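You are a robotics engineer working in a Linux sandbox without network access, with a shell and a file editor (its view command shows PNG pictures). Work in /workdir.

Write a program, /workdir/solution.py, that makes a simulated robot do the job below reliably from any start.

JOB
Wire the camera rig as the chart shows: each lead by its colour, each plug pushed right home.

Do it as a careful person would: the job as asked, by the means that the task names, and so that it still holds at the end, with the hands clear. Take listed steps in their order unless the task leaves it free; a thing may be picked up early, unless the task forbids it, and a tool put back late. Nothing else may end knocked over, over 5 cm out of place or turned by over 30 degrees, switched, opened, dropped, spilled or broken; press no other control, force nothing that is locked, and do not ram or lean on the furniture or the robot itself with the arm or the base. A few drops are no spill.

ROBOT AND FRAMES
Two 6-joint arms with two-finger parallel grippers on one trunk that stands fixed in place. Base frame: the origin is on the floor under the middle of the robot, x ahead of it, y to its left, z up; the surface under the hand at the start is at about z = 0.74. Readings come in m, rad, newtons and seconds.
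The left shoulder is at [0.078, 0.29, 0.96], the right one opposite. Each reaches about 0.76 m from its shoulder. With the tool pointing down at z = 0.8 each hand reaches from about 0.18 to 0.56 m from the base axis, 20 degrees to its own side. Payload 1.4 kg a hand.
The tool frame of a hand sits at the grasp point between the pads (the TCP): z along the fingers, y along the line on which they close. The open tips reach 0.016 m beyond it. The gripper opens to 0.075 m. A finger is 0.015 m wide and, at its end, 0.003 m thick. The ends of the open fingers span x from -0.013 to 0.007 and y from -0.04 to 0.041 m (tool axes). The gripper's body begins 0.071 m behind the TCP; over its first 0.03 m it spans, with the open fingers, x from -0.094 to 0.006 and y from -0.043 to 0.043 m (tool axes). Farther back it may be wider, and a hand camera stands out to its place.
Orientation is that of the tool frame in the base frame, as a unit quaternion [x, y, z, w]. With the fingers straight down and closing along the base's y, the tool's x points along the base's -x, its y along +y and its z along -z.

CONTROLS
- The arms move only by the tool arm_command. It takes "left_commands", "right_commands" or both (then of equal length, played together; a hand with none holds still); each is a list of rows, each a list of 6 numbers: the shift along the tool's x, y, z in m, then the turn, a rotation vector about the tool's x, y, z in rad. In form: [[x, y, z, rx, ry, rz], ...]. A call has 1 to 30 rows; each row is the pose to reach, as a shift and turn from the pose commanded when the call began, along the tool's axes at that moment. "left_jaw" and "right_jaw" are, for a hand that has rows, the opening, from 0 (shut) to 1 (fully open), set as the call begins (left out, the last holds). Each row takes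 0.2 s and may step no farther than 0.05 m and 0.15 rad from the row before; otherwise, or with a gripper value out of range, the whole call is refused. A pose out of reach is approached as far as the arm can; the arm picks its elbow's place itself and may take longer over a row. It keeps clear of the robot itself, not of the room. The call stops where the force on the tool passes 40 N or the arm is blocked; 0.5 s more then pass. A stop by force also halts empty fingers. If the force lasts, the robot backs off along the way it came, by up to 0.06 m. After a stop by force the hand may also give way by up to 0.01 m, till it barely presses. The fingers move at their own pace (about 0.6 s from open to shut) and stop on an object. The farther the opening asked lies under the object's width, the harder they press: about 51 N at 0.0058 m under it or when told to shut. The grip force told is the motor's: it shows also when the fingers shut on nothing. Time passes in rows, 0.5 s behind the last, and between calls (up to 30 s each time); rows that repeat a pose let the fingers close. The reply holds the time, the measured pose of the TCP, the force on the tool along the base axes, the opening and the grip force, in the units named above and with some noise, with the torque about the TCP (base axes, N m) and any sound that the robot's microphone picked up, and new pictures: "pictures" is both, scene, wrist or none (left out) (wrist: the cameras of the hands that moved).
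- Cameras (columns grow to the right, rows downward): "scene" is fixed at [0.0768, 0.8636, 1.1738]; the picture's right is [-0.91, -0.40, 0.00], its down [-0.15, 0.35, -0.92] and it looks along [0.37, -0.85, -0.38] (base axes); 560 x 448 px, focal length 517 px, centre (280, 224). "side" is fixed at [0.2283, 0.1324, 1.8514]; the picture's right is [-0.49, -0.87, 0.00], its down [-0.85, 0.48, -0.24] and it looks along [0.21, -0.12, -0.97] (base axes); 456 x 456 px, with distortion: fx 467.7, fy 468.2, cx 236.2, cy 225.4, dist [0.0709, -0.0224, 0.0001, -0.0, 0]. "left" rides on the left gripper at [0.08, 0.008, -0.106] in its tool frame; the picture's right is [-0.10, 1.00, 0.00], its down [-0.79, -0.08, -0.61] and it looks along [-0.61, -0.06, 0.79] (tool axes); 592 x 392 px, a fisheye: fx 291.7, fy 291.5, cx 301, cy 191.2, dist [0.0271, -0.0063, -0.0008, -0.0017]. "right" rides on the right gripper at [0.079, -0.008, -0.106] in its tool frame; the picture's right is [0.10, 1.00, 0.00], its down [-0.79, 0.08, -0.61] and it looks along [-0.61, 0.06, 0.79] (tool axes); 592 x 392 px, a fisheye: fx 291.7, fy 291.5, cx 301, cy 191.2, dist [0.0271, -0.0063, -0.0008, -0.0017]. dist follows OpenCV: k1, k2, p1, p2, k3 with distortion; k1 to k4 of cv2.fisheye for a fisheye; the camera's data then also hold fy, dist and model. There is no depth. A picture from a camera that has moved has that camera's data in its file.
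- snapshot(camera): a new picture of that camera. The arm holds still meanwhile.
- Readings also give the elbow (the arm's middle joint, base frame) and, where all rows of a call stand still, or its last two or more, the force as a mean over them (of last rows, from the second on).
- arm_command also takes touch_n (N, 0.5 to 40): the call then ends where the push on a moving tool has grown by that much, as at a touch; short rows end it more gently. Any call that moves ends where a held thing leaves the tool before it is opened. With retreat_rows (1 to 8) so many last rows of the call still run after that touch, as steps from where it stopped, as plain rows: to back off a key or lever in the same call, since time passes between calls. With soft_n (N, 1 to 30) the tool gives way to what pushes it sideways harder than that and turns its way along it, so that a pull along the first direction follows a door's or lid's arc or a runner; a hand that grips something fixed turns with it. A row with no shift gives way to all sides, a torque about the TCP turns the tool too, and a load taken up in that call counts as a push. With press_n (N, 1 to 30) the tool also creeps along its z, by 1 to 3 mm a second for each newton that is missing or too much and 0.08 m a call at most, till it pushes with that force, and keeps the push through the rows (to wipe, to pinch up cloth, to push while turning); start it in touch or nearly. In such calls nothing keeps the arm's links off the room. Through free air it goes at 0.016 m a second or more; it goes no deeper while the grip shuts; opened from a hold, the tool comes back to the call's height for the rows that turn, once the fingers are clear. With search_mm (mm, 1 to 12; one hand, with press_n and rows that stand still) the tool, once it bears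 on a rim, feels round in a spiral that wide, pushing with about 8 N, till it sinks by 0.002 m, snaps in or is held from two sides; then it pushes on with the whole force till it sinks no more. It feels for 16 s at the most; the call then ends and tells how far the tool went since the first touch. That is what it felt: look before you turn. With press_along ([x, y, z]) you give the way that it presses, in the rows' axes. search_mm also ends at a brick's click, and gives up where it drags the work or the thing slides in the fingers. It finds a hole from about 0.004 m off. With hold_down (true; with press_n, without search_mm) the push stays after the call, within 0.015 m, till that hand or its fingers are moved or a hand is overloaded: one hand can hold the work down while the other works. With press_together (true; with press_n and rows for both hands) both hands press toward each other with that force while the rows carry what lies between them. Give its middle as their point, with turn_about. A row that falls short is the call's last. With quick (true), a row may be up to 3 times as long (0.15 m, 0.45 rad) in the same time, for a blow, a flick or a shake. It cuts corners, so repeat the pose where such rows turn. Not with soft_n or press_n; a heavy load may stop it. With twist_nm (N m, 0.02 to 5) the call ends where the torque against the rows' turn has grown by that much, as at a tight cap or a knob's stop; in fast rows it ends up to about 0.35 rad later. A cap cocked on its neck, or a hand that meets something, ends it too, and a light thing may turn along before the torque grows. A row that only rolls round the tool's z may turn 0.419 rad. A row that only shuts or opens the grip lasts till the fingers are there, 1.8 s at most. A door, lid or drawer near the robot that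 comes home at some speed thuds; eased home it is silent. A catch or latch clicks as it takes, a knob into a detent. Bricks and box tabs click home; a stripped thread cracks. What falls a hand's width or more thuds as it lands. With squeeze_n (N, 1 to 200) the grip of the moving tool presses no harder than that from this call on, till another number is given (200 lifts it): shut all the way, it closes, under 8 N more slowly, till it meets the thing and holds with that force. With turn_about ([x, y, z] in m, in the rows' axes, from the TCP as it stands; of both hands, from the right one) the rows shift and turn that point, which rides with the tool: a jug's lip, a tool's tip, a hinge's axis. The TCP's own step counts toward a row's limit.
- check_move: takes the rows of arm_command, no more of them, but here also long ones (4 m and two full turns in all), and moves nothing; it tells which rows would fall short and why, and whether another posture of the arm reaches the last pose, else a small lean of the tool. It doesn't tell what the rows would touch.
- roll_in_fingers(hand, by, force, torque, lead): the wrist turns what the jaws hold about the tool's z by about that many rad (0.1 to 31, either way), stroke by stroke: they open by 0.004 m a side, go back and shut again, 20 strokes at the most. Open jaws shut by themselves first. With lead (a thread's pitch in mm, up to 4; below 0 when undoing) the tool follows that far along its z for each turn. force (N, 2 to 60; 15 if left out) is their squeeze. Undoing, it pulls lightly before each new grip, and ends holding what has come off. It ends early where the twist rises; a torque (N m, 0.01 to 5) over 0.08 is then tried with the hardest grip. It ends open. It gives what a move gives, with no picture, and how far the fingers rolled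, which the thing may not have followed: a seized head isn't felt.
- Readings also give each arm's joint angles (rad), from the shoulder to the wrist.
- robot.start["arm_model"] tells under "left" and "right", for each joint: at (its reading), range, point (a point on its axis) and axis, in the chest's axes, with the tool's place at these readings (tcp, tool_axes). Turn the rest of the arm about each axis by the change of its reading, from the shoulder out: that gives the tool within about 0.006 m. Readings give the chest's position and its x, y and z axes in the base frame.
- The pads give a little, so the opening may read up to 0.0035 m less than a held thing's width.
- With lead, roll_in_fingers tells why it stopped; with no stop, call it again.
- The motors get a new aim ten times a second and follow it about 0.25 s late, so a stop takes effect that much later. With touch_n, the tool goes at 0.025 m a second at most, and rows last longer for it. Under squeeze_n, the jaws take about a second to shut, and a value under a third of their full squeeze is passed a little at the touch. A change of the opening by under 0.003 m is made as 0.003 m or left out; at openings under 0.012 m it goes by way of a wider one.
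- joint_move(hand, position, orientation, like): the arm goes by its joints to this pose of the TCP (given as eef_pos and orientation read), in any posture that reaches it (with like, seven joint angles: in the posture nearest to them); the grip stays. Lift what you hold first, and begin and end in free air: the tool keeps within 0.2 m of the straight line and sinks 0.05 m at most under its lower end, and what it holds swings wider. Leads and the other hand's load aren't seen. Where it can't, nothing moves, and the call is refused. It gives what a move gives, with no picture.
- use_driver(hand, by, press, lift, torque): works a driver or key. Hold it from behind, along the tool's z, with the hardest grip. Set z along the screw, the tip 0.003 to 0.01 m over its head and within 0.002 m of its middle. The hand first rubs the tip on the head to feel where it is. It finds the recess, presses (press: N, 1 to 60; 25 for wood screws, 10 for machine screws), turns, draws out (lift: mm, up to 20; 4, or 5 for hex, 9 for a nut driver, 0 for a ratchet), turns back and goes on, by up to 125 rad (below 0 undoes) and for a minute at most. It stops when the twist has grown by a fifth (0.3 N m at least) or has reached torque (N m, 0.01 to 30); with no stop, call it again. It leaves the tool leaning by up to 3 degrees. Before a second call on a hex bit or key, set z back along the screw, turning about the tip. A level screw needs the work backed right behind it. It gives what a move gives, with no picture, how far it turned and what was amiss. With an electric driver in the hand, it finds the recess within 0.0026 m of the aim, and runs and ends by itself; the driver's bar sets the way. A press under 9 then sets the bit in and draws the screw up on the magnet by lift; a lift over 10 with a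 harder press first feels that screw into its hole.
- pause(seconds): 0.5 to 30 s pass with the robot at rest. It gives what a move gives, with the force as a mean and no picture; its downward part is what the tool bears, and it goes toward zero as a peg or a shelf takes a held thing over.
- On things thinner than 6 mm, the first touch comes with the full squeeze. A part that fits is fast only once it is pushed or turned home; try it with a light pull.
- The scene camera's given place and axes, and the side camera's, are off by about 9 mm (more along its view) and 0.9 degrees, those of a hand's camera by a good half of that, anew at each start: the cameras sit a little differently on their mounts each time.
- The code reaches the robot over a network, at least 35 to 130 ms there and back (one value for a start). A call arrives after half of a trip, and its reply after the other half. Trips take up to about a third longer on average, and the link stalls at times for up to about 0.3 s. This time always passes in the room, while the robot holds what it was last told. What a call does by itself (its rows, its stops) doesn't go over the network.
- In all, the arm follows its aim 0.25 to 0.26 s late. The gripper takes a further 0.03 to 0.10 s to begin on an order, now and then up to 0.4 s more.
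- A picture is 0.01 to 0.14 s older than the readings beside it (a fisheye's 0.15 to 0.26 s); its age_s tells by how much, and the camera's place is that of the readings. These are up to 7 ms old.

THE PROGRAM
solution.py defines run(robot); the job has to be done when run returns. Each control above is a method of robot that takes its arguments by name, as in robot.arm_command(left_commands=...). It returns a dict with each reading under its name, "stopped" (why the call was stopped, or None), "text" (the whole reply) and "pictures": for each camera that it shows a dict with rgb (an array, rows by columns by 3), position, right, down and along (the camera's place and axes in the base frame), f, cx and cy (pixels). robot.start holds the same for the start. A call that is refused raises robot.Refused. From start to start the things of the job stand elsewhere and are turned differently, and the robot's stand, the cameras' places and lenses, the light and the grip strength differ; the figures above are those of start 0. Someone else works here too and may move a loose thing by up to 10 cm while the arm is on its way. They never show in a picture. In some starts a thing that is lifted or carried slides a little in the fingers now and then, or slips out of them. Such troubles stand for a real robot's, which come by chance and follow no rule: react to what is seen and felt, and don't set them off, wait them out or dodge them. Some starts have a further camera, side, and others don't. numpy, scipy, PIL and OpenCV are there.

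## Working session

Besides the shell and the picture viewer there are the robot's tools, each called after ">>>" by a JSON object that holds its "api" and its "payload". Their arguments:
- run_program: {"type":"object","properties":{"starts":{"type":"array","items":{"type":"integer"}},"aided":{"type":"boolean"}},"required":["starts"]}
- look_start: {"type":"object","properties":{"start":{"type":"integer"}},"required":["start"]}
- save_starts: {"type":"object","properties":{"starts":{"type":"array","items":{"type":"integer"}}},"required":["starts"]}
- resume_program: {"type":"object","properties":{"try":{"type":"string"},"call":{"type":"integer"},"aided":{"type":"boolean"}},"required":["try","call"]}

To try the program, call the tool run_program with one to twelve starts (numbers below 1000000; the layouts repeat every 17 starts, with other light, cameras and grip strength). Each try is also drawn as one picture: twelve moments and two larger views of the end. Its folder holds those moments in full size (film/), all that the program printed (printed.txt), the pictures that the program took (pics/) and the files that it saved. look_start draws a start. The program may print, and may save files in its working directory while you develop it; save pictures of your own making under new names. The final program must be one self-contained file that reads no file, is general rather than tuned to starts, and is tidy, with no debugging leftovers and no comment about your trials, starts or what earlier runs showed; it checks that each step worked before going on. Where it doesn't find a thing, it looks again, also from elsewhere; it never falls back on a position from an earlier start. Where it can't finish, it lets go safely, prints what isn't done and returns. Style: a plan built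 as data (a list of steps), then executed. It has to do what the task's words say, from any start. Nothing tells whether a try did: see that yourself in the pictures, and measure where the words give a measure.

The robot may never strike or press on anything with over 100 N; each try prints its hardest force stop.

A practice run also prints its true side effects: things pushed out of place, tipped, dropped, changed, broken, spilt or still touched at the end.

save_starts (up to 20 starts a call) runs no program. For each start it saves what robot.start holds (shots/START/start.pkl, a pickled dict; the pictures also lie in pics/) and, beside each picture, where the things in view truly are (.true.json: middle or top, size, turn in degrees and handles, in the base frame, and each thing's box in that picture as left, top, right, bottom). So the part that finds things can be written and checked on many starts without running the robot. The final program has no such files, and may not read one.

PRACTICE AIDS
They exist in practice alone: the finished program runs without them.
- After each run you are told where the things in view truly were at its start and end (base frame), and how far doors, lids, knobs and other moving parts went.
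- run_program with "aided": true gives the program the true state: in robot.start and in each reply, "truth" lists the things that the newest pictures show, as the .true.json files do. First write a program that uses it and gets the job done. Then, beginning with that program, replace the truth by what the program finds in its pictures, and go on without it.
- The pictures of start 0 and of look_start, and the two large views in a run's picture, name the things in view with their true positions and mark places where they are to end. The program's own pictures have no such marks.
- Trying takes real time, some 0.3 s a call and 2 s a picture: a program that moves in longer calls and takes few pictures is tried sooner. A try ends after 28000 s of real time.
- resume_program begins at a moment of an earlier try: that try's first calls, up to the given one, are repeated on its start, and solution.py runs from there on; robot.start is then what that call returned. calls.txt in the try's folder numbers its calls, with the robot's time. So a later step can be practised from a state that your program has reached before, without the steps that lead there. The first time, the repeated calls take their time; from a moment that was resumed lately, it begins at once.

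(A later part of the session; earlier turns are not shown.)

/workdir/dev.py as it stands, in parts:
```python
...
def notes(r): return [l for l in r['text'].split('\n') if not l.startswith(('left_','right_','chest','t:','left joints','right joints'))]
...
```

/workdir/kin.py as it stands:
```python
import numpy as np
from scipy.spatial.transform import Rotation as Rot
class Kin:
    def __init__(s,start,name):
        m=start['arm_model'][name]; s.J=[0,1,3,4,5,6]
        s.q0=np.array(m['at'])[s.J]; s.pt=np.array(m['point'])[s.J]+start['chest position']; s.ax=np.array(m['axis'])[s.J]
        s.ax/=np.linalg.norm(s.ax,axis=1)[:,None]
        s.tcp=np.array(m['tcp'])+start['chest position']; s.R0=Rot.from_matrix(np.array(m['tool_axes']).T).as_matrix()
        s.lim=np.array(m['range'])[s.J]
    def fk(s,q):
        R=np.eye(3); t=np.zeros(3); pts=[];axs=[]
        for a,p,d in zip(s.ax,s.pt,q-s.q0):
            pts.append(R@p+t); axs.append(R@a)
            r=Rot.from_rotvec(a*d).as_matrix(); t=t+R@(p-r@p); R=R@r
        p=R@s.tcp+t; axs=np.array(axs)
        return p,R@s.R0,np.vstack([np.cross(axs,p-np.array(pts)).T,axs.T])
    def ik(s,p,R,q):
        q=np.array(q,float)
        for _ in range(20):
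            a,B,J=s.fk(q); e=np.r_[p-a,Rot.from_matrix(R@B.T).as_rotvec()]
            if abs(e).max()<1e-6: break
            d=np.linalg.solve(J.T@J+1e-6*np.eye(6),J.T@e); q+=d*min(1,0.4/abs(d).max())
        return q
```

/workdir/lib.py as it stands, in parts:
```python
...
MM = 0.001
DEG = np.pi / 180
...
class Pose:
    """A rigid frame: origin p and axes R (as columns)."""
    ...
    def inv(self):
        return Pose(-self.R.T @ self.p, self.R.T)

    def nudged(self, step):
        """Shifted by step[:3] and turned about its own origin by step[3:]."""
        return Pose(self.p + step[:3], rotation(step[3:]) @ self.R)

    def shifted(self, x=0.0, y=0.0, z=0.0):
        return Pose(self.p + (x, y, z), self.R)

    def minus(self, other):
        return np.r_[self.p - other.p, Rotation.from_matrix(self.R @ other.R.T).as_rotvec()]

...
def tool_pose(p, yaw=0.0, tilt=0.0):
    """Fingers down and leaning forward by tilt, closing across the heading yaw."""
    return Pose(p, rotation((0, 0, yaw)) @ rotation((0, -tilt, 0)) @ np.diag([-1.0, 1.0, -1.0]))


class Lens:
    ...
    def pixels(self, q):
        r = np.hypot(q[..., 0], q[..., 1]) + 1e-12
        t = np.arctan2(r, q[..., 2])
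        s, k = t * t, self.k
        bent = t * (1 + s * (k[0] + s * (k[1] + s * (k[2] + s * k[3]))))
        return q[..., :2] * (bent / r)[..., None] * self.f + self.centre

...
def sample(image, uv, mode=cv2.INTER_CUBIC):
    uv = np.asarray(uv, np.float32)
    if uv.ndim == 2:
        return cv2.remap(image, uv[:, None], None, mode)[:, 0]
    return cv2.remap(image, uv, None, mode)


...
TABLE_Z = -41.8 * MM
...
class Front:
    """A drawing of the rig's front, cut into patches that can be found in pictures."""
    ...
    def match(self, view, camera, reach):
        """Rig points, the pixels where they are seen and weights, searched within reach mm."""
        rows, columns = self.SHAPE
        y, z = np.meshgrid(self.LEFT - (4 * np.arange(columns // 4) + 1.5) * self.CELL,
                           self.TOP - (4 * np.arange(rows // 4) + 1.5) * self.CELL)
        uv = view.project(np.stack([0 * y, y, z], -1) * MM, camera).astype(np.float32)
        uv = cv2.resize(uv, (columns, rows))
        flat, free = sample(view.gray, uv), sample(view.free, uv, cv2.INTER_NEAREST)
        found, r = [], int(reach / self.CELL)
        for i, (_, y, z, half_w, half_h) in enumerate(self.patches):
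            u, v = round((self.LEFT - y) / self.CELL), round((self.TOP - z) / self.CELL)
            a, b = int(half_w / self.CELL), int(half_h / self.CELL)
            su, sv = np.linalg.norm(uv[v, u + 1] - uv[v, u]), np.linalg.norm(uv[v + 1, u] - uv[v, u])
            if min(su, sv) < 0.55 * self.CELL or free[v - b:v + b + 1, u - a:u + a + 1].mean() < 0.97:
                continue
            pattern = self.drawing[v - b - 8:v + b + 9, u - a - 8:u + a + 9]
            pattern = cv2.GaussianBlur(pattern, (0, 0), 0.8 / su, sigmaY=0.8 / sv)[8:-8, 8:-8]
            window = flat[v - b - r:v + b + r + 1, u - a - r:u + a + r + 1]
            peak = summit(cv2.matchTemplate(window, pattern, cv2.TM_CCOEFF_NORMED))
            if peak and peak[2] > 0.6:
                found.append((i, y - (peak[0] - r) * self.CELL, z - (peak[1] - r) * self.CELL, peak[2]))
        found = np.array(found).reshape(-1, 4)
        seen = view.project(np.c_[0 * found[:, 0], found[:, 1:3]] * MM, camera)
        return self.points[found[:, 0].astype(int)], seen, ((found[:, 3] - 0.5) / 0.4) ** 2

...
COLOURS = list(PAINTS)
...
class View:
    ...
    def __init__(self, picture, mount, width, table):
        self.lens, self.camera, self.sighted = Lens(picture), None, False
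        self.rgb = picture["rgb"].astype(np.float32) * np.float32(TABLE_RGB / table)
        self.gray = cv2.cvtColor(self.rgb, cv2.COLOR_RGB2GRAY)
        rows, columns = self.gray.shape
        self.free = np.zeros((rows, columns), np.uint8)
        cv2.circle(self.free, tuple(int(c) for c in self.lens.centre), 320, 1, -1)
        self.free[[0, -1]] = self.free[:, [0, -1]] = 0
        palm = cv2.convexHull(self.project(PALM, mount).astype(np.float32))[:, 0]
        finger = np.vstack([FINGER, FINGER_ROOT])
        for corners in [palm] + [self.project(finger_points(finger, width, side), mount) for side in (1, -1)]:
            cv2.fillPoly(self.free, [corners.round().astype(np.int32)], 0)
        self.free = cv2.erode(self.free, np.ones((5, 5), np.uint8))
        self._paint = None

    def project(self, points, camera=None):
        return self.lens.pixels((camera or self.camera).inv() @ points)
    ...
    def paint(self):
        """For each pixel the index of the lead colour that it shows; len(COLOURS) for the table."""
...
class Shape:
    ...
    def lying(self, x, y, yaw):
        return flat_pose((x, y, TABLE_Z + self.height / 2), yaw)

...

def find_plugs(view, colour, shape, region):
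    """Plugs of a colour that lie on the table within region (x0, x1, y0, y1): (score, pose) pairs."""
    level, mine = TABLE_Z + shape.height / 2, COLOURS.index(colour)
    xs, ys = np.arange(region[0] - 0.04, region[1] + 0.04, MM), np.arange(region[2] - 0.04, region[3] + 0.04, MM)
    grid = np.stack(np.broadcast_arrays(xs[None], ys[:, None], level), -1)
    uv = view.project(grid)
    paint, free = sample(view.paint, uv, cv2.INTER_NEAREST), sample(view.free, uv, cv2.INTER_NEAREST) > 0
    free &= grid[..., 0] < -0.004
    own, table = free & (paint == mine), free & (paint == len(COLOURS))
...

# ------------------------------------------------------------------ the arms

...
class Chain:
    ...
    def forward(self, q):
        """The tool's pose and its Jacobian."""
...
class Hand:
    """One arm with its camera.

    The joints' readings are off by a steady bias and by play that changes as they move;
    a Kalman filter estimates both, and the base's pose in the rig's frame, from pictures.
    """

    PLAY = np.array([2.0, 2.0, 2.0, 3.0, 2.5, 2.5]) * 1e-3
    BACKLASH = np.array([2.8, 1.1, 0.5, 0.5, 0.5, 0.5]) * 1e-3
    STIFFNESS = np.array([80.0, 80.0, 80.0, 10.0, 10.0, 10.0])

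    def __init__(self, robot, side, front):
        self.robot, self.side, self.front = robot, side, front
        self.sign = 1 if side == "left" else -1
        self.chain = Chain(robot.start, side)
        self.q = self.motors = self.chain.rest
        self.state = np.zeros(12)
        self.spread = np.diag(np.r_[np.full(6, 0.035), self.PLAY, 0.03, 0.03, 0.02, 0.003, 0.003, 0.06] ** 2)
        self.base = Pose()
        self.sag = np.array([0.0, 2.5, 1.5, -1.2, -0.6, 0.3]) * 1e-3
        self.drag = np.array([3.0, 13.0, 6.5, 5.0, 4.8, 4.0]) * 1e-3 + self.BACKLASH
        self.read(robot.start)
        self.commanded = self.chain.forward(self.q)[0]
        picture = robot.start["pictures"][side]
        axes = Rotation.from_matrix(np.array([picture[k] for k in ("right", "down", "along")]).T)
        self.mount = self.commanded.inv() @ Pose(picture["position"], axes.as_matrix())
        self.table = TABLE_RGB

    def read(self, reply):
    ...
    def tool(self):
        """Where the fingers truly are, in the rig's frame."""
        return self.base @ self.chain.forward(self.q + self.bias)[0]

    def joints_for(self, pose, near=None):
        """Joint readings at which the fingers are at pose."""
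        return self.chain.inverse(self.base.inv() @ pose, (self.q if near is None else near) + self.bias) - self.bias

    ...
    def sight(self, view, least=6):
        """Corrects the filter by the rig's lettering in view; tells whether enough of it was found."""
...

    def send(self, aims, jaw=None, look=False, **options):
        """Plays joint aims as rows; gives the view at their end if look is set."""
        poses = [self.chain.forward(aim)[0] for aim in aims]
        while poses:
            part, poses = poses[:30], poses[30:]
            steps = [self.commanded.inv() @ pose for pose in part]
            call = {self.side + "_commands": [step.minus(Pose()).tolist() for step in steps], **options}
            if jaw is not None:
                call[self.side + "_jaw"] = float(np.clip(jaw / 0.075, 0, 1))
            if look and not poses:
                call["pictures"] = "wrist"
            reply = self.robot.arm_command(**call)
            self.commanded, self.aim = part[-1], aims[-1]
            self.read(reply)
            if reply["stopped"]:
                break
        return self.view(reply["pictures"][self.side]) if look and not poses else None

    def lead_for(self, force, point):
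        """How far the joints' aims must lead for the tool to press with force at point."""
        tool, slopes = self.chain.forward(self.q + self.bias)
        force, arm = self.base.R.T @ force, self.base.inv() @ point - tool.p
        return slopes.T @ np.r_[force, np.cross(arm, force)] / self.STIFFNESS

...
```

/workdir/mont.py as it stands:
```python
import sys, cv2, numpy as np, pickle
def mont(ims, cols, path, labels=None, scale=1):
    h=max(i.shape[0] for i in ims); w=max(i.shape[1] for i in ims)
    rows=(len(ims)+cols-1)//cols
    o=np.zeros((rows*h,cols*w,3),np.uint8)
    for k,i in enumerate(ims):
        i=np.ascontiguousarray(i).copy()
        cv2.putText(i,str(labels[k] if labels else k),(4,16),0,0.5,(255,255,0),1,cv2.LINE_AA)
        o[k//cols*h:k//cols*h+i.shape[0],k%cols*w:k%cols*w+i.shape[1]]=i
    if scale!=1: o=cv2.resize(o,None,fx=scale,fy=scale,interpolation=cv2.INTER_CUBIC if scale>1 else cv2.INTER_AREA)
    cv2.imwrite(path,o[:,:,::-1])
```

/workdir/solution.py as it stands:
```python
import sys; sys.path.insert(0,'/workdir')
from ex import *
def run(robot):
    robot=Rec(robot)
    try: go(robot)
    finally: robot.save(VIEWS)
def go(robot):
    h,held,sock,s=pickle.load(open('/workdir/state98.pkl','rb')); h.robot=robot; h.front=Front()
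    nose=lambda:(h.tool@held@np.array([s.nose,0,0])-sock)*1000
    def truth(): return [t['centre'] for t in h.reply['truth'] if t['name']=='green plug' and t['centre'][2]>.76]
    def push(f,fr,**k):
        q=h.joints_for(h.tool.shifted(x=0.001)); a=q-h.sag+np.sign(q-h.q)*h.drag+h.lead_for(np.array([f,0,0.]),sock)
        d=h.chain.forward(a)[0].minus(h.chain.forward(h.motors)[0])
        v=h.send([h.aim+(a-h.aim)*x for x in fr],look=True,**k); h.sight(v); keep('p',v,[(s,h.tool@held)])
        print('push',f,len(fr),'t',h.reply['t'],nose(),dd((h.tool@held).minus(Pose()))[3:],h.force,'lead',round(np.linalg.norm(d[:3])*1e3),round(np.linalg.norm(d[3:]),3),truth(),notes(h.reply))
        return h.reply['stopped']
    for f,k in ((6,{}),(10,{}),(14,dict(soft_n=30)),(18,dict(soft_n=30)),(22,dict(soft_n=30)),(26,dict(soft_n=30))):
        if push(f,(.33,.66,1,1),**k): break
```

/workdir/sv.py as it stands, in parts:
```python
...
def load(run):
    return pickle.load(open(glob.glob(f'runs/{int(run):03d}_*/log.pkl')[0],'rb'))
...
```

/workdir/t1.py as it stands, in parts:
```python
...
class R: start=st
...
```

```bash
cd /workdir && python - <<'E'
s=open('solution.py').read()
s=s[:s.index("    for f,k in")]+'''    push(6,(.33,.66,1,1)); push(10,(.33,.66,1,1))
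    q=h.joints_for(h.tool.shifted(x=0.001)); a=q-h.sag+np.sign(q-h.q)*h.drag; u=h.lead_for(np.array([1,0,0.]),sock)
    t0=h.reply['t']
    v=h.send([a+u*f for f in (14,18,22,22,22,22,18,14,10,6,3,0,0)],look=True)
    print(h.reply['t']-t0,nose(),truth(),notes(h.reply))
'''
open('solution.py','w').write(s)
E
```

```text
(no output)
```

>>> {"api": "resume_program", "payload": {"try": "011_start0", "call": 98, "aided": true}}

```text
start 0: the program ran to its end; ended at 168 s after 3 calls; force stops 0; side effects: green lead a is still touched; picture: runs/015_start0/film.png
truly, at the start (base frame, m): white lead middle [0.351, 0.457, 0.743]; white plug middle [0.471, 0.445, 0.747], turned -108.0 degrees; white plug middle [0.456, 0.397, 0.747], turned -108.0 degrees; red lead middle [0.331, 0.251, 0.743]; red plug middle [0.441, 0.293, 0.746], turned -80.0 degrees; red plug middle [0.45, 0.244, 0.746], turned -80.0 degrees; green lead middle [0.268, 0.178, 0.743]; green plug middle [0.388, 0.183, 0.746], turned -98.0 degrees; green plug middle [0.379, 0.135, 0.746], turned -101.0 degrees; yellow lead middle [0.364, 0.003, 0.744]; yellow plug middle [0.484, 0.027, 0.746], turned -90.0 degrees; yellow plug middle [0.481, -0.022, 0.746], turned -91.0 degrees; purple lead middle [0.342, -0.048, 0.744]; purple plug middle [0.461, -0.072, 0.746], turned -108.0 degrees; purple plug middle [0.441, -0.117, 0.746], turned -114.0 degrees; black lead middle [0.289, -0.21, 0.743]
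truly, at the end (base frame, m): white lead middle [0.351, 0.457, 0.743]; white plug middle [0.471, 0.445, 0.747], turned -108.0 degrees; white plug middle [0.456, 0.397, 0.747], turned -108.0 degrees; red lead middle [0.331, 0.251, 0.743]; red plug middle [0.441, 0.293, 0.746], turned -81.0 degrees; red plug middle [0.45, 0.244, 0.746], turned -80.0 degrees; green lead middle [0.386, 0.216, 0.755]; green plug middle [0.523, 0.195, 0.782], turned -90.0 degrees; green plug middle [0.402, 0.095, 0.746], turned -148.0 degrees; yellow lead middle [0.364, 0.003, 0.744]; yellow plug middle [0.484, 0.027, 0.746], turned -90.0 degrees; yellow plug middle [0.481, -0.022, 0.746], turned -91.0 degrees; purple lead middle [0.342, -0.048, 0.744]; purple plug middle [0.461, -0.072, 0.746], turned -108.0 degrees; purple plug middle [0.441, -0.117, 0.746], turned -114.0 degrees; black lead middle [0.289, -0.21, 0.743]
push 6 4 t 162.8 [ 2.22 -0.77  0.75] [-0.15 -0.57 -0.26] [-6.8   0.42 -0.55] lead 52 0.174 [[0.516, 0.194, 0.782]] []
push 10 4 t 164.3 [ 3.26 -0.64  0.79] [-0.28 -0.69 -0.52] [-8.99 -0.17 -1.56] lead 86 0.297 [[0.517, 0.195, 0.782]] []
3.299999999999983 [ 6.59 -1.81 -0.45] [[0.523, 0.195, 0.782]] ['heard: snap']
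```

```bash
cd /workdir && python - <<'E'
import json,glob,pickle,numpy as np,cv2
from mont import mont
ims=[];lab=[]
for s in range(17):
    T={}
    for f in sorted(glob.glob(f'shots/{s}/**/*.true.json',recursive=True)):
        j=json.load(open(f)); j=j if isinstance(j,list) else j.get('things',j)
        for t in j:
            if 'plug' in t['name']: T[(t['name'].split()[0],tuple(t['centre']))]=t.get('yaw',t.get('turn'))
    out=''
    for c in ('white','red','green','yellow','purple','black','orange'):
        p=sorted([(k[1],v) for k,v in T.items() if k[0]==c],key=lambda a:-a[0][1])
        if p: out+=f" {c[:2]}:"+'/'.join(f"{a[0]*1e3:.0f},{a[1]*1e3:.0f}" for a,_ in p[:1])+f",{(p[0][1] or 0)+90:.0f}"
    print(s,out)
    st=pickle.load(open(f'shots/{s}/start.pkl','rb'))
    ims.append(st['pictures']['scene']['rgb'][60:400,0:560]); lab.append(str(s))
mont(ims[:9],3,'v/a.png',lab[:9]); mont(ims[9:],3,'v/b.png',lab[9:])
E
```

```text
0  wh:471,445,-18 re:441,293,10 gr:388,183,-8 ye:484,27,0 pu:461,-72,-18
1  wh:467,418,11 re:408,240,7 gr:485,144,32 ye:501,19,-8 pu:354,-4,17
2  wh:499,453,8 re:494,276,11 gr:437,165,10 ye:408,28,14 pu:394,-52,22
3  wh:416,478,-12 re:422,348,-15 gr:435,237,-23 ye:453,139,-13 pu:416,-23,-16
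4  wh:422,372,-13 re:472,271,-25 gr:503,152,-15 ye:474,31,25 pu:428,-135,178
5  wh:446,351,-31 re:459,237,38 gr:479,100,-11 ye:411,11,18 pu:511,-36,-5
6  wh:503,366,-12 re:482,250,-17 gr:431,123,24 ye:397,13,-16 pu:472,-75,223
7  wh:492,458,-1 re:447,263,-13 gr:425,147,-11 ye:366,39,23 pu:400,-74,16
8  wh:510,448,-11 re:422,281,5 gr:480,178,-30 ye:447,42,8 pu:433,-49,-11
9  wh:472,293,19 re:509,192,-13 gr:449,53,-24 ye:404,-53,-22 pu:491,-143,-20
10  wh:493,456,-20 re:488,333,31 gr:474,198,-8 ye:486,95,-23 pu:372,-95,13
11  wh:438,364,-1 re:467,268,-19 gr:458,155,16 ye:462,22,-8 pu:476,-115,-26
12  wh:463,441,28 re:509,282,-12 gr:502,142,6 ye:430,8,19 pu:422,-96,7
13  wh:501,428,-9 re:400,245,38 gr:429,151,-11 ye:478,58,-6 pu:408,-51,17
14  wh:481,448,31 re:425,286,35 gr:406,137,-4 ye:498,97,10 pu:485,-19,-14
15  wh:461,397,3 re:449,264,-6 gr:429,135,-3 ye:432,21,-28 pu:508,-69,-8
16  wh:433,381,21 re:494,267,-2 gr:438,155,32 ye:508,20,-26 pu:431,-83,-33
```

View /workdir/v/a.png

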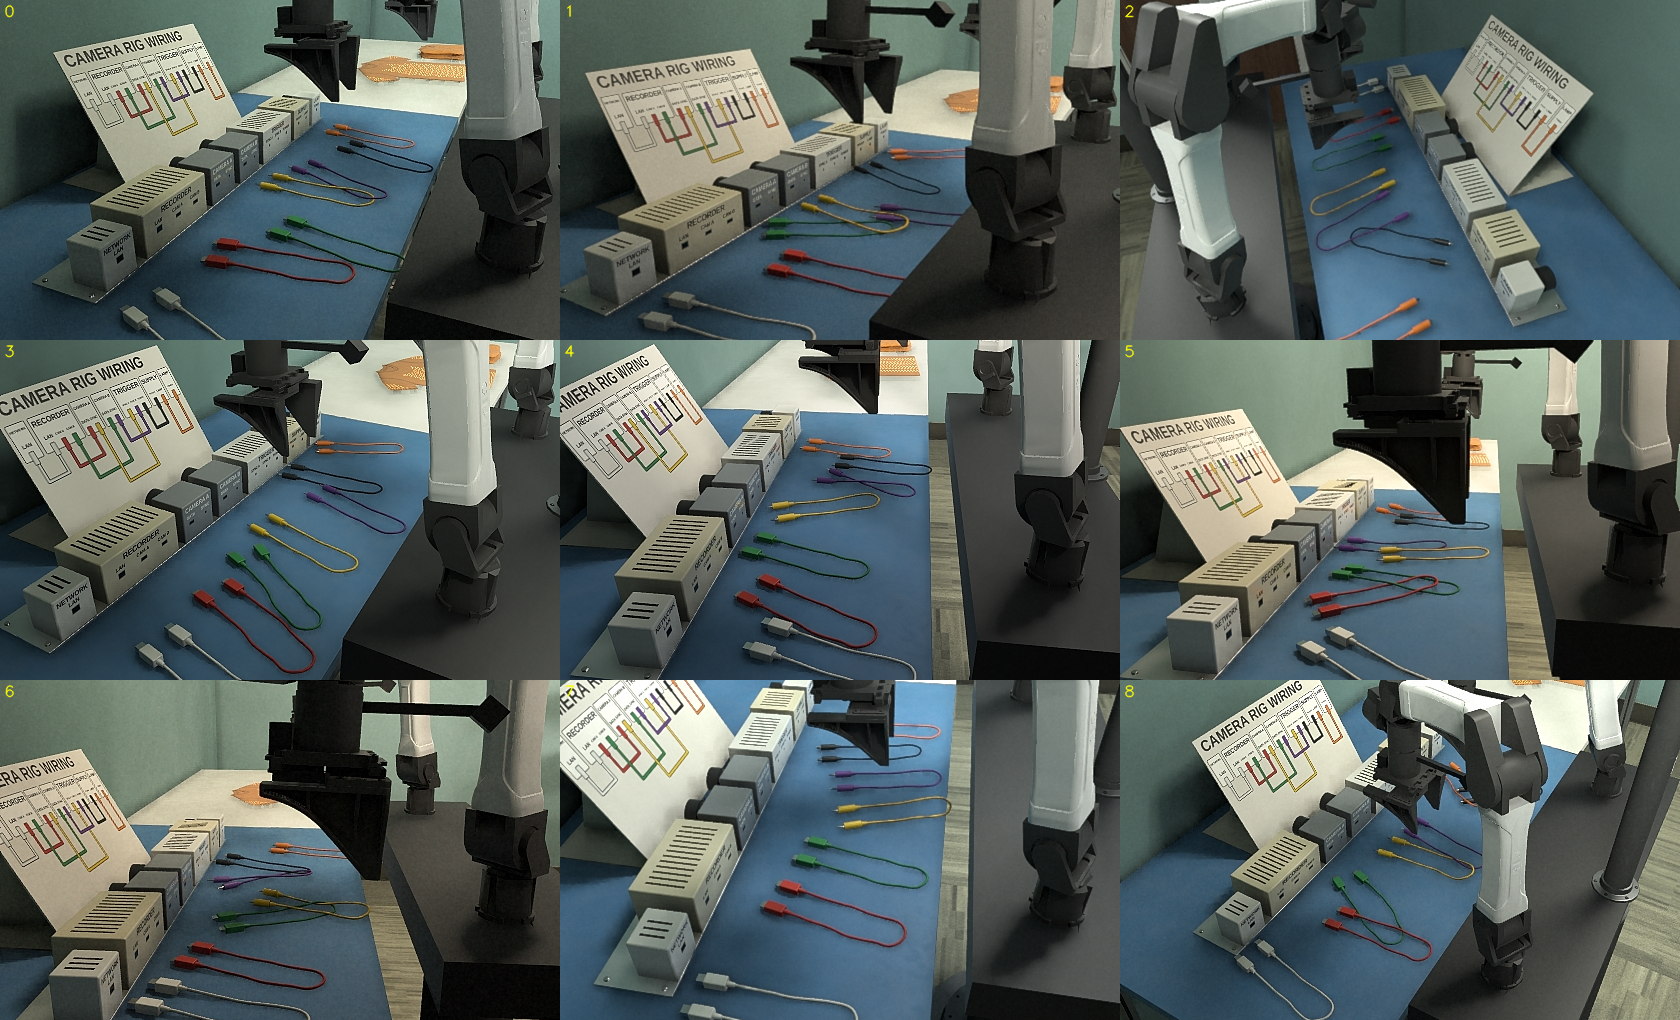

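```bash
cd /workdir && cat >> solution.py <<'E'
    h.sight(v); print('sighted',nose())
    def base(): q=h.joints_for(h.tool); return q-h.sag
    for prof in ((4,8,12,16,20,24,28,28,28,24,20,16,12,8,4,0,0),(4,8,12,16,20,24,28,32,32,32,32,32,32,28,24,20,16,12,8,4,0,0),(-2,-4,-4,-4),(0,0)):
        a=base() if prof[0] else a; t0=h.reply['t']
        v=h.send([a+u*f for f in prof],look=True); h.sight(v)
        print(max(prof),h.reply['t']-t0,nose(),h.force,truth(),notes(h.reply))
        if h.reply['stopped']: h.commanded=h.chain.forward(h.motors)[0]
    print(h.chain.limits.T)
    for t in (27,10,-15):
      for x,y in ((.34,.2),(.30,.2),(.26,.2),(.22,.2),(.30,.3),(.26,.3),(.30,0),(.26,0)):
        rows=[(h.commanded.inv()@p).minus(Pose()).tolist() for p in (tool_pose((.42,.2,.9),0,t*DEG),tool_pose((x,y,.9),0,t*DEG),tool_pose((x,y,.757),0,t*DEG))]
        r=robot.check_move(left_commands=rows); print(t,x,y,r['text'][:230].replace('\n',' | '))
    print({k:v for k,v in r.items() if k!='text'})
E
```

```text
(no output)
```

>>> {"api": "resume_program", "payload": {"try": "011_start0", "call": 98, "aided": true}}

```text
start 0: the program ran to its end; ended at 178 s after 31 calls; force stops 0; side effects: green lead a is still touched; picture: runs/016_start0/film.png
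truly, at the start (base frame, m): white lead middle [0.351, 0.457, 0.743]; white plug middle [0.471, 0.445, 0.747], turned -108.0 degrees; white plug middle [0.456, 0.397, 0.747], turned -108.0 degrees; red lead middle [0.331, 0.251, 0.743]; red plug middle [0.441, 0.293, 0.746], turned -80.0 degrees; red plug middle [0.45, 0.244, 0.746], turned -80.0 degrees; green lead middle [0.268, 0.178, 0.743]; green plug middle [0.388, 0.183, 0.746], turned -98.0 degrees; green plug middle [0.379, 0.135, 0.746], turned -101.0 degrees; yellow lead middle [0.364, 0.003, 0.744]; yellow plug middle [0.484, 0.027, 0.746], turned -90.0 degrees; yellow plug middle [0.481, -0.022, 0.746], turned -91.0 degrees; purple lead middle [0.342, -0.048, 0.744]; purple plug middle [0.461, -0.072, 0.746], turned -108.0 degrees; purple plug middle [0.441, -0.117, 0.746], turned -114.0 degrees; black lead middle [0.289, -0.21, 0.743]
truly, at the end (base frame, m): white lead middle [0.351, 0.457, 0.743]; white plug middle [0.471, 0.445, 0.747], turned -108.0 degrees; white plug middle [0.456, 0.397, 0.747], turned -108.0 degrees; red lead middle [0.331, 0.251, 0.743]; red plug middle [0.441, 0.293, 0.746], turned -81.0 degrees; red plug middle [0.45, 0.244, 0.746], turned -80.0 degrees; green lead middle [0.385, 0.216, 0.756]; green plug middle [0.52, 0.195, 0.782], turned -90.0 degrees; green plug middle [0.402, 0.095, 0.746], turned -148.0 degrees; yellow lead middle [0.364, 0.003, 0.744]; yellow plug middle [0.484, 0.027, 0.746], turned -90.0 degrees; yellow plug middle [0.481, -0.022, 0.746], turned -91.0 degrees; purple lead middle [0.342, -0.048, 0.744]; purple plug middle [0.461, -0.072, 0.746], turned -108.0 degrees; purple plug middle [0.441, -0.117, 0.746], turned -114.0 degrees; black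 lead middle [0.289, -0.21, 0.743]
e': [0.351, 0.457, 0.743], 'corners': [[0.431, 0.405, 0.747], [0.446, 0.453, 0.747], [0.292, 0.497, 0.742], [0.274, 0.46, 0.742]], 'top_z': 0.747}, {'name': 'white plug', 'centre': [0.471, 0.445, 0.747], 'size': [0.017, 0.014, 0.056], 'yaw': -108.0, 'tilt': 90, 'foot_top_z': [0.74, 0.754]}, {'name': 'white plug', 'centre': [0.456, 0.397, 0.747], 'size': [0.017, 0.014, 0.056], 'yaw': -108.0, 'tilt': 90, 'foot_top_z': [0.74, 0.754]}, {'name': 'red lead', 'centre': [0.331, 0.251, 0.743], 'corners': [[0.259, 0.221, 0.742], [0.426, 0.24, 0.746], [0.417, 0.289, 0.746], [0.253, 0.257, 0.742]], 'top_z': 0.746}, {'name': 'red plug', 'centre': [0.441, 0.293, 0.746], 'size': [0.017, 0.012, 0.052], 'yaw': -81.0, 'tilt': 90, 'foot_top_z': [0.74, 0.752]}, {'name': 'red plug', 'centre': [0.45, 0.244, 0.746], 'size': [0.017, 0.012, 0.052], 'yaw': -80.0, 'tilt': 90, 'foot_top_z': [0.74, 0.752]}, {'name': 'green lead', 'centre': [0.385, 0.216, 0.756], 'corners': [[0.39, 0.116, 0.746], [0.496, 0.195, 0.783], [0.355, 0.284, 0.748], [0.327, 0.266, 0.746]], 'top_z': 0.783}, {'name': 'green plug', 'centre': [0.52, 0.195, 0.782], 'size': [0.017, 0.012, 0.052], 'yaw': -90.0, 'tilt': 87, 'foot_top_z': [0.775, 0.79]}, {'name': 'green plug', 'centre': [0.402, 0.095, 0.746], 'size': [0.017, 0.012, 0.052], 'yaw': -148.0, 'tilt': 90, 'foot_top_z': [0.74, 0.752]}, {'name': 'yellow lead', 'centre': [0.364, 0.003, 0.744], 'corners': [[0.29, -0.018, 0.743], [0.454, -0.022, 0.746], [0.457, 0.027, 0.746], [0.295, 0.022, 0.742]], 'top_z': 0.746}, {'name': 'yellow plug', 'centre': [0.484, 0.027, 0.746], 'size': [0.013, 0.013, 0.057], 'yaw': -90.0, 'tilt': 90, 'foot_top_z': [0.74, 0.753]}, {'name': 'yellow plug', 'centre': [0.481, -0.022, 0.746], 'size': [0.013, 0.013, 0.057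], 'yaw': -91.0, 'tilt': 90, 'foot_top_z': [0.739, 0.754]}, {'name': 'purple lead', 'centre': [0.342, -0.048, 0.744], 'corners': [[0.417, -0.106, 0.746], [0.436, -0.064, 0.746], [0.29, -0.001, 0.746], [0.268, -0.039, 0.743]], 'top_z': 0.746}, {'name': 'purple plug', 'centre': [0.461, -0.072, 0.746], 'size': [0.013, 0.013, 0.057], 'yaw': -108.0, 'tilt': 90, 'foot_top_z': [0.739, 0.754]}, {'name': 'purple plug', 'centre': [0.441, -0.117, 0.746], 'size': [0.013, 0.013, 0.057], 'yaw': -114.0, 'tilt': 90, 'foot_top_z': [0.739, 0.754]}, {'name': 'black lead', 'centre': [0.289, -0.21, 0.743], 'corners': [[0.37, -0.261, 0.746], [0.385, -0.213, 0.746], [0.224, -0.171, 0.742], [0.211, -0.206, 0.742]], 'top_z': 0.746}], 'pictures': {}}
```

```bash
cd /workdir && cat runs/016_start0/printed.txt | cut -c1-300
```

```text
push 6 4 t 162.7 [ 2.19 -0.79  0.74] [-0.1  -0.44 -0.35] [-6.9   0.42 -0.35] lead 52 0.174 [[0.516, 0.194, 0.782]] []
push 10 4 t 164.2 [ 3.75 -0.63  0.77] [-0.3  -0.65 -0.56] [-10.8    0.13   0.23] lead 87 0.297 [[0.518, 0.195, 0.782]] []
3.200000000000017 [ 6.44 -1.7  -0.69] [[0.523, 0.195, 0.782]] ['heard: snap']
sighted [ 8.9  -0.53  0.85]
28 2.4000000000000057 [ 8.79 -0.44  0.89] [ 0.03 -0.4  -5.  ] [[0.521, 0.195, 0.782]] ['stops so far: 1', 'stopped in row 9 (left hand): the arm was blocked; the commanded pose is now the measured one']
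32 2.3999999999999773 [ 8.35 -0.36  0.84] [-1.37 -0.09 -3.71] [[0.52, 0.195, 0.782]] ['stops so far: 2', 'stopped in row 9 (left hand): the arm was blocked; the commanded pose is now the measured one']
-2 1.4000000000000057 [ 6.62 -0.3   0.84] [ 1.57 -0.59  1.21] [[0.52, 0.195, 0.782]] ['stops so far: 2']
0 1.200000000000017 [ 6.5  -0.28  0.87] [-2.61 -1.5   2.18] [[0.52, 0.195, 0.782]] ['stops so far: 2']
[[-2.58 -1.54  0.03 -1.54  0.03 -2.06]
 [ 3.02  2.06  3.05  1.54  3.11  2.06]]
27 0.34 0.2 every row is in reach
27 0.3 0.2 left hand would fall short: row 3 (row 3: the arm would meet the robot's body; short by 0.052 m and 0.0 rad; no clear posture reaches the last pose from here; it does with the tool turned by [-0.227, 0.0, -0.122] rad about the bas
27 0.26 0.2 left hand would fall short: row 3 (row 3: the arm would meet the robot's body; short by 0.063 m and 0.0 rad; no clear posture reaches the last pose from here; it does with the tool turned by [0.0, 0.524, 0.0] rad about the base ax
27 0.22 0.2 left hand would fall short: row 3 (row 3: the arm would meet the robot's body; short by 0.086 m and 0.0 rad; no clear posture reaches the last pose from here)
27 0.3 0.3 left hand would fall short: row 3 (row 3: the arm would meet the robot's body; short by 0.052 m and 0.0 rad; no clear posture reaches the last pose from here; it does with the tool turned by [-0.227, 0.0, -0.122] rad about the bas
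27 0.26 0.3 left hand would fall short: row 2, 3 (row 2: the arm would meet the robot's body; short by 0.013 m and 0.0 rad; no clear posture reaches the last pose from here; it does with the tool turned by [0.0, 0.524, 0.0] rad about the base
27 0.3 0 left hand would fall short: row 3 (row 3: the arm would meet the robot's body; short by 0.054 m and 0.0 rad; another posture of the arm reaches the last pose)
27 0.26 0 left hand would fall short: row 3 (row 3: the arm would meet the robot's body; short by 0.064 m and 0.0 rad; no clear posture reaches the last pose from here; it does with the tool turned by [0.0, 0.524, 0.0] rad about the base ax
10 0.34 0.2 every row is in reach
10 0.3 0.2 every row is in reach
10 0.26 0.2 left hand would fall short: row 3 (row 3: the arm would meet the robot's body; short by 0.027 m and 0.0 rad; no clear posture reaches the last pose from here; it does with the tool turned by [-0.175, 0.192, -0.035] rad about the b
10 0.22 0.2 left hand would fall short: row 3 (row 3: the arm would meet the robot's body; short by 0.028 m and 0.0 rad; no clear posture reaches the last pose from here; it does with the tool turned by [0.0, 0.524, 0.0] rad about the base ax
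10 0.3 0.3 every row is in reach
10 0.26 0.3 left hand would fall short: row 3 (row 3: the arm would meet the robot's body; short by 0.025 m and 0.0 rad; no clear posture reaches the last pose from here; it does with the tool turned by [-0.175, 0.192, -0.035] rad about the b
10 0.3 0 every row is in reach
10 0.26 0 left hand would fall short: row 3 (row 3: the arm would meet the robot's body; short by 0.027 m and 0.0 rad; no clear posture reaches the last pose from here; it does with the tool turned by [-0.175, 0.192, -0.035] rad about the b
-15 0.34 0.2 every row is in reach
-15 0.3 0.2 every row is in reach
-15 0.26 0.2 every row is in reach
-15 0.22 0.2 every row is in reach
-15 0.3 0.3 every row is in reach
-15 0.26 0.3 every row is in reach
-15 0.3 0 every row is in reach
-15 0.26 0 every row is in reach
{'stopped': None, 'every row is in reach': '', 'truth': [{'name': 'white lead', 'centre': [0.351, 0.457, 0.743], 'corners': [[0.431, 0.405, 0.747], [0.446, 0.453, 0.747], [0.292, 0.497, 0.742], [0.274, 0.46, 0.742]], 'top_z': 0.747}, {'name': 'white plug', 'centre': [0.471, 0.445, 0.747], 'size': [0
```

```bash
cd /workdir && sed -n 322,362p lib.py; df -h /workdir | tail -1; du -sh runs; ls runs/011_start0 runs/011_start0/pics | head -20; free -g | head -2; cat mont.py
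```

```text
def fit_mount(shots, nominal):
    """The camera's true pose in the tool frame, from the fingers in (picture, opening) pairs."""
    mount, prior = nominal, np.diag(1 / np.repeat([5 * MM, 0.008], 3) ** 2)
    for reach in (18, 14, 10, 6, 4, 3, 2, 2):
        normal, pull = prior.copy(), prior @ mount.minus(nominal)
        for picture, width in shots:
            lens, (points, directions) = Lens(picture), finger_outline(width)
            uv = lens.pixels(mount.inv() @ points)
            along = lens.pixels(mount.inv() @ (points + 1e-4 * directions)) - uv
            inward = along[:, ::-1] * [1, -1] / np.linalg.norm(along, axis=1)[:, None]
            offset, strength = find_edges(picture["rgb"][..., 2].astype(np.float32), uv, inward, reach)
            slopes = -np.einsum("ni,nik->nk", inward, lens.motion_slopes(mount, points, mount.p))
            w = (strength > 3) / (1 + (offset / (0.02 * reach ** 2 + 0.1 * reach)) ** 2) / 0.2 ** 2
            normal += slopes.T @ (w[:, None] * slopes)
            pull -= slopes.T @ (w * offset)
        mount = mount.nudged(-np.linalg.solve(normal, pull))
    return mount, float(((strength > 3) & (abs(offset) < 0.6)).mean())


# ------------------------------------------------------------------ pictures

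TABLE_RGB = np.array([63.0, 90.0, 110.0])
# colour of a lead: its RGB where the table reads TABLE_RGB, and a mix of RGB that brings it out
PAINTS = {
    "white": ((164, 162, 147), (1.0, 0.0, 0.0)),
    "red": ((138, 46, 37), (1.0, -1.0, 0.0)),
    "green": ((48, 102, 57), (-0.5, 1.0, -0.6)),
    "yellow": ((148, 122, 29), (0.5, 0.5, -0.8)),
    "purple": ((70, 47, 88), (0.6, -1.0, 0.45)),
    "black": ((40, 42, 41), (0.0, -0.3, -0.5)),
    "orange": ((170, 93, 38), (0.9, 0.0, -0.6)),
}
COLOURS = list(PAINTS)


def table_colour(rgb):
    """The median colour of the bluish table top in a picture, or None."""
    soft = cv2.GaussianBlur(rgb.astype(np.float32) + 1, (0, 0), 1.5)[::3, ::3]
    red, blue = np.log(soft[..., 0] / soft[..., 1]), np.log(soft[..., 2] / soft[..., 1])
    table = (abs(red + 0.36) < 0.17) & (abs(blue - 0.21) < 0.14) & (soft[..., 1] > 35)
    return np.median(soft[table], 0) if table.sum() > 1500 else None
/dev/vda        252G  2.7G   79G   4% /
977M	runs
runs/011_start0:
calls.txt
film
film.png
log.pkl
pics
printed.txt
solution.py

runs/011_start0/pics:
000_left.json
000_left.png
000_right.json
000_right.png
000_scene.json
000_scene.png
000_side.json
000_side.png
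001_left.json
001_left.png
               total        used        free      shared  buff/cache   available
Mem:               3           0           3           0           0           3
import sys, cv2, numpy as np, pickle
def mont(ims, cols, path, labels=None, scale=1):
    h=max(i.shape[0] for i in ims); w=max(i.shape[1] for i in ims)
    rows=(len(ims)+cols-1)//cols
    o=np.zeros((rows*h,cols*w,3),np.uint8)
    for k,i in enumerate(ims):
        i=np.ascontiguousarray(i).copy()
        cv2.putText(i,str(labels[k] if labels else k),(4,16),0,0.5,(255,255,0),1,cv2.LINE_AA)
        o[k//cols*h:k//cols*h+i.shape[0],k%cols*w:k%cols*w+i.shape[1]]=i
    if scale!=1: o=cv2.resize(o,None,fx=scale,fy=scale,interpolation=cv2.INTER_CUBIC if scale>1 else cv2.INTER_AREA)
    cv2.imwrite(path,o[:,:,::-1])
```

```bash
cd /workdir && mkdir -p old && cp lib.py old/lib_v1.py && mv an?.py an1.pkl ba?.py ba?.pkl m?.py m1.pkl pba*.py trk4.* V.pkl t1.py base.py kin.py geo.py rigm.py fing.* plugm.py old/ 2>/dev/null; python - <<'E'
s=open('lib.py').read()

# --- Front.match: skip the holes that are taken, use view.open
s=s.replace("sample(view.free, uv, cv2.INTER_NEAREST)\n        found, r = [], int(reach / self.CELL)","sample(view.open, uv, cv2.INTER_NEAREST)\n        found, r = [], int(reach / self.CELL)")
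s=s.replace("""        self._paint = None

    def project""","""        self.open, self._paint = self.free.copy(), None

    def cover(self, shape, pose):
        \"\"\"Marks what a plug at pose hides.\"\"\"
        for part in shape.parts:
            seen = self.camera.inv() @ (pose @ part)
            if seen[:, 2].min() > 0.02:
                hull = cv2.convexHull(self.lens.pixels(seen).round().astype(np.int32))
                cv2.fillConvexPoly(self.open, hull, 0)
                cv2.polylines(self.open, [hull], True, 0, 7)

    def project""")

a=s.index("def find_plugs("); b=s.index("# ------------------------------------------------------------------ the arms")
s=s[:a]+'''class Ground:
    """A view laid flat, a millimetre to the cell, at the height of the lying plugs' axes."""

    LEVEL = TABLE_Z + 6.5 * MM

    def __init__(self, view):
        self.view, eye = view, view.camera.p
        self.xs, self.ys = np.arange(-0.45, 0.04, MM), eye[1] + np.arange(-0.34, 0.34, MM)
        grid = np.stack(np.broadcast_arrays(self.xs[None], self.ys[:, None], self.LEVEL), -1)
        uv = cv2.resize(view.project(grid[1::3, 1::3]).astype(np.float32), None, fx=3, fy=3)
        self.paint = sample(view.paint, uv, cv2.INTER_NEAREST)
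        grid = grid[:uv.shape[0], :uv.shape[1]]
        self.seen = sample(view.open, uv, cv2.INTER_NEAREST)[:grid.shape[0], :grid.shape[1]] > 0
        self.paint = self.paint[:grid.shape[0], :grid.shape[1]]
        self.seen &= np.linalg.norm(grid - eye, axis=2) < 2.1 * (eye[2] - self.LEVEL)
        self.before_rig = grid[..., 0] < -0.011

    def cells(self, points):
        return (np.asarray(points)[..., :2] - (self.xs[0], self.ys[0])) / MM

    def shows(self, shape, pose):
        """Whether the whole of a plug that lies at pose is in view."""
        xs = np.linspace(-shape.length - shape.boot - 0.004, 0.002, 8)
        points = pose @ np.array([(x, y, 0) for x in xs for y in (-0.009, 0.009)])
        return sample(self.seen.view(np.uint8), self.cells(points), cv2.INTER_NEAREST).mean() > 0.9

    def plugs(self, colour, shape):
        """Where plugs of a colour seem to lie: (score, pose) pairs."""
        free = self.seen & self.before_rig
        own, table = free & (self.paint == COLOURS.index(colour)), free & (self.paint == len(COLOURS))
        inside = (own - 1.0 * table - 0.15 * (free & ~own & ~table)).astype(np.float32)
        outside = own.astype(np.float32)
        mass = cv2.GaussianBlur(outside, (0, 0), 5.0) - cv2.blur(outside, (45, 45))
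        found = []
        for _ in range(6):
            _, peak, _, (i, j) = cv2.minMaxLoc(mass)
            if peak < 0.3:
                break
            windows = [cv2.getRectSubPix(layer, (121, 121), (i, j)) for layer in (inside, outside)]
            spot = np.array([self.xs[i], self.ys[j], self.LEVEL])
            score, pose = max((self._match(shape, spot, yaw, windows) for yaw in np.arange(-180, 180, 10) * DEG),
                              key=lambda item: item[0])
            cv2.circle(mass, (i, j), 12, 0, -1)
            if score > 0.45:
                found.append((score, pose))
                ends = self.cells(pose @ np.array([[0, 0, 0], [-shape.length, 0, 0]])).round().astype(int)
                cv2.line(mass, tuple(ends[0]), tuple(ends[1]), 0, 24)
        return found

    def _match(self, shape, spot, yaw, windows):
        """The best place near spot for a plug that points along yaw, and its score."""
        middle, eye = shape.lying(0, 0, yaw) @ Pose((shape.length / 2, 0, 0)), self.view.camera.p
        masks = np.zeros((2, 101, 101), np.uint8)
        for mask, part in zip(masks, shape.parts):
            rays = middle.shifted(*spot[:2]) @ part - eye
            corners = ((eye + rays * ((self.LEVEL - eye[2]) / rays[:, 2:]) - spot)[:, :2] / MM + 50) * 16
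            cv2.fillConvexPoly(mask, cv2.convexHull(corners.astype(np.int32)), 1, shift=4)
        plug = masks[0] | masks[1]
        rim = np.float32(cv2.dilate(plug, np.ones((9, 9), np.uint8)) - plug)
        core = np.float32(cv2.erode(masks[0], np.ones((2, 2), np.uint8)) + 2 * (masks[1] > masks[0]))
        scores = cv2.matchTemplate(windows[0], core, cv2.TM_CCORR) - cv2.matchTemplate(windows[1], rim, cv2.TM_CCORR)
        _, score, _, (u, v) = cv2.minMaxLoc(scores / core.sum())
        return score, middle.shifted(spot[0] + (u - 10) * MM, spot[1] + (v - 10) * MM)


'''+s[b:]

s=s.replace("""        self.sag = np.array([0.0, 2.5, 1.5, -1.2, -0.6, 0.3]) * 1e-3
        self.drag = np.array([3.0, 13.0, 6.5, 5.0, 4.8, 4.0]) * 1e-3 + self.BACKLASH
        self.read(robot.start)
        self.commanded = self.chain.forward(self.q)[0]
""","""        self.sag, self.drag = np.zeros(6), self.DRAG + self.BACKLASH
        self.lag_spread = np.array([np.diag([0.004, 0.5 * drag]) ** 2 for drag in self.drag])
        self.load = None
        self.read(robot.start)
        self.aim, self.commanded = self.q, self.chain.forward(self.q)[0]
""")
s=s.replace("""    STIFFNESS = np""","""    DRAG = np.array([3.0, 13.0, 6.5, 5.0, 4.8, 4.0]) * 1e-3
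    STIFFNESS = np""")
a=s.index("    def send(self")
s=s[:a]+'''    def reaches(self, pose, margin=0.01):
        """Whether the arm reaches pose, with some room to spare."""
        outward = pose.p - self.base @ self.chain.points[1]
        far = pose.shifted(*(margin * outward / np.linalg.norm(outward)))
        q = self.joints_for(far, self.chain.rest)
        miss = far.minus(self.base @ self.chain.forward(q + self.bias)[0])
        return abs(miss).max() < 1e-4 and abs(q[:, None] - self.chain.limits).min() > 0.06

    def send(self, aims, jaw=None, look=False, **options):
        """Plays joint aims as rows; gives the view at their end if look is set."""
        poses, last = [], self.commanded
        longest = np.array([0.048, 0.145]) * (3 if options.get("quick") else 1)
        for aim in aims:
            span = self.chain.forward(aim)[0].minus(last)
            n = max(1, int(np.ceil((np.linalg.norm(span.reshape(2, 3), axis=1) / longest).max())))
            poses += [last.nudged(span * (i + 1) / n) for i in range(n)]
            last = poses[-1]
        if jaw is not None:
            options[self.side + "_jaw"] = float(np.clip(jaw / 0.075, 0, 1))
        self.heard, self.stopped = "", None
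        while poses and not self.stopped:
            part, poses = poses[:30], poses[30:]
            options[self.side + "_commands"] = [(self.commanded.inv() @ pose).minus(Pose()).tolist() for pose in part]
            reply = self.robot.arm_command(pictures="wrist" if look and not poses else "none", **options)
            self.read(reply)
            self.heard, self.stopped = self.heard + str(reply.get("heard", "")), reply["stopped"]
            self.aim = self.motors if self.stopped else aims[-1]
            self.commanded = self.chain.forward(self.motors)[0] if self.stopped else part[-1]
        if look:
            pictures = (self.robot.snapshot(camera=self.side) if poses else reply)["pictures"]
            return self.view(pictures[self.side])

    def lead_for(self, force, point):
        """How far the joints' aims must lead for the tool to press with force at point."""
        tool, slopes = self.chain.forward(self.q + self.bias)
        force, arm = self.base.R.T @ force, self.base.inv() @ point - tool.p
        return slopes.T @ np.r_[force, np.cross(arm, force)] / self.STIFFNESS

    def move(self, *waypoints, slow=0, press=None, hold=2, **options):
        """Goes in straight lines through poses, leading each joint by its friction.

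        The last legs, slow of them, go gently. press is a lead on the joints that is added at the end.
        """
        aims, q, last = [], self.q, self.tool
        way = travel = np.zeros(6)
        for i, pose in enumerate(waypoints):
            span, first = pose.minus(last), q
            stride = 0.005 if i >= len(waypoints) - slow else 0.035
            n = int(np.ceil(max(np.linalg.norm(span[:3]) / stride, np.linalg.norm(span[3:]) / 0.1, 1)))
            for k in range(1, n + 1):
                q, before = self.joints_for(last.nudged(span * k / n), q), q
                way = np.clip((q - before) / 5e-4, -1, 1)
                aims.append(q - self.sag + way * self.drag)
            last, travel = pose, q - first
        if press is not None:
            aims += [aims[-1] + press * share for share in (0.5, 1)]
        view = self.send(aims + aims[-1:] * hold, **options)
        if press is None and not self.stopped:
            self._learn(aims[-1] - self.q, way, abs(travel) > 0.008)
        return view

    def _learn(self, lag, way, moved):
        """Adapts the sag and friction of the joints that moved to how far they lag."""
        for j in np.flatnonzero(moved & (abs(way) == 1)):
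            slope, spread = np.array([-1.0, way[j]]), self.lag_spread[j] + np.eye(2) * 3e-4 ** 2
            gain = spread @ slope / (slope @ spread @ slope + 0.003 ** 2)
            step = gain * np.clip(lag[j] - slope @ (self.sag[j], self.drag[j]), -0.012, 0.012)
            self.sag[j], self.drag[j] = self.sag[j] + step[0], max(self.drag[j] + step[1], 0.001)
            self.lag_spread[j] = spread - np.outer(gain, slope @ spread)
'''
open('lib.py','w').write(s)
E
python - <<'E'
import sys; sys.path.insert(0,'/workdir')
import pickle
st,log,V=pickle.load(open('/workdir/runs/015_start0/log.pkl','rb'))
print([k for k in log[-1][2].keys()], log[-1][2].get('heard'))
print(st.keys())
E
cat /workdir/runs/011_start0/pics/001_left.json; ls /workdir/runs/015_start0/pics
```

```text
['stopped', 'text', 't', 'left_eef_pos', 'left_orientation', 'left_contact_force', 'left_ft_torque', 'left_gripper_width', 'left_grasp_force', 'left_joint angles', 'left_elbow', 'right_eef_pos', 'right_orientation', 'right_contact_force', 'right_ft_torque', 'right_gripper_width', 'right_grasp_force', 'right_joint angles', 'right_elbow', "left joints allow a turn about the tool's z of", 'chest position', 'chest axes', 'heard', 'truth', 'pictures'] snap
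dict_keys(['stopped', 'text', 't', 'left_eef_pos', 'left_orientation', 'left_contact_force', 'left_mean force', 'left_ft_torque', 'left_gripper_width', 'left_grasp_force', 'left_joint angles', 'left_elbow', 'right_eef_pos', 'right_orientation', 'right_contact_force', 'right_mean force', 'right_ft_torque', 'right_gripper_width', 'right_grasp_force', 'right_joint angles', 'right_elbow', "left joints allow a turn about the tool's z of", 'chest position', 'chest axes', 'truth', 'pictures', 'arm_model'])
{"position": [0.2689, 0.2082, 0.9334], "right": [0.0873, 0.9955, 0.0348], "down": [0.5336, -0.0763, 0.8423], "along": [0.8412, -0.055, -0.5379], "f": 291.7, "cx": 301.0, "cy": 191.2, "fy": 291.5, "dist": [0.0271, -0.0063, -0.0008, -0.0017], "model": "fisheye", "age_s": 0.242}123_left.json
123_left.png
124_left.json
124_left.png
125_left.json
125_left.png
126_left.json
126_left.png
```

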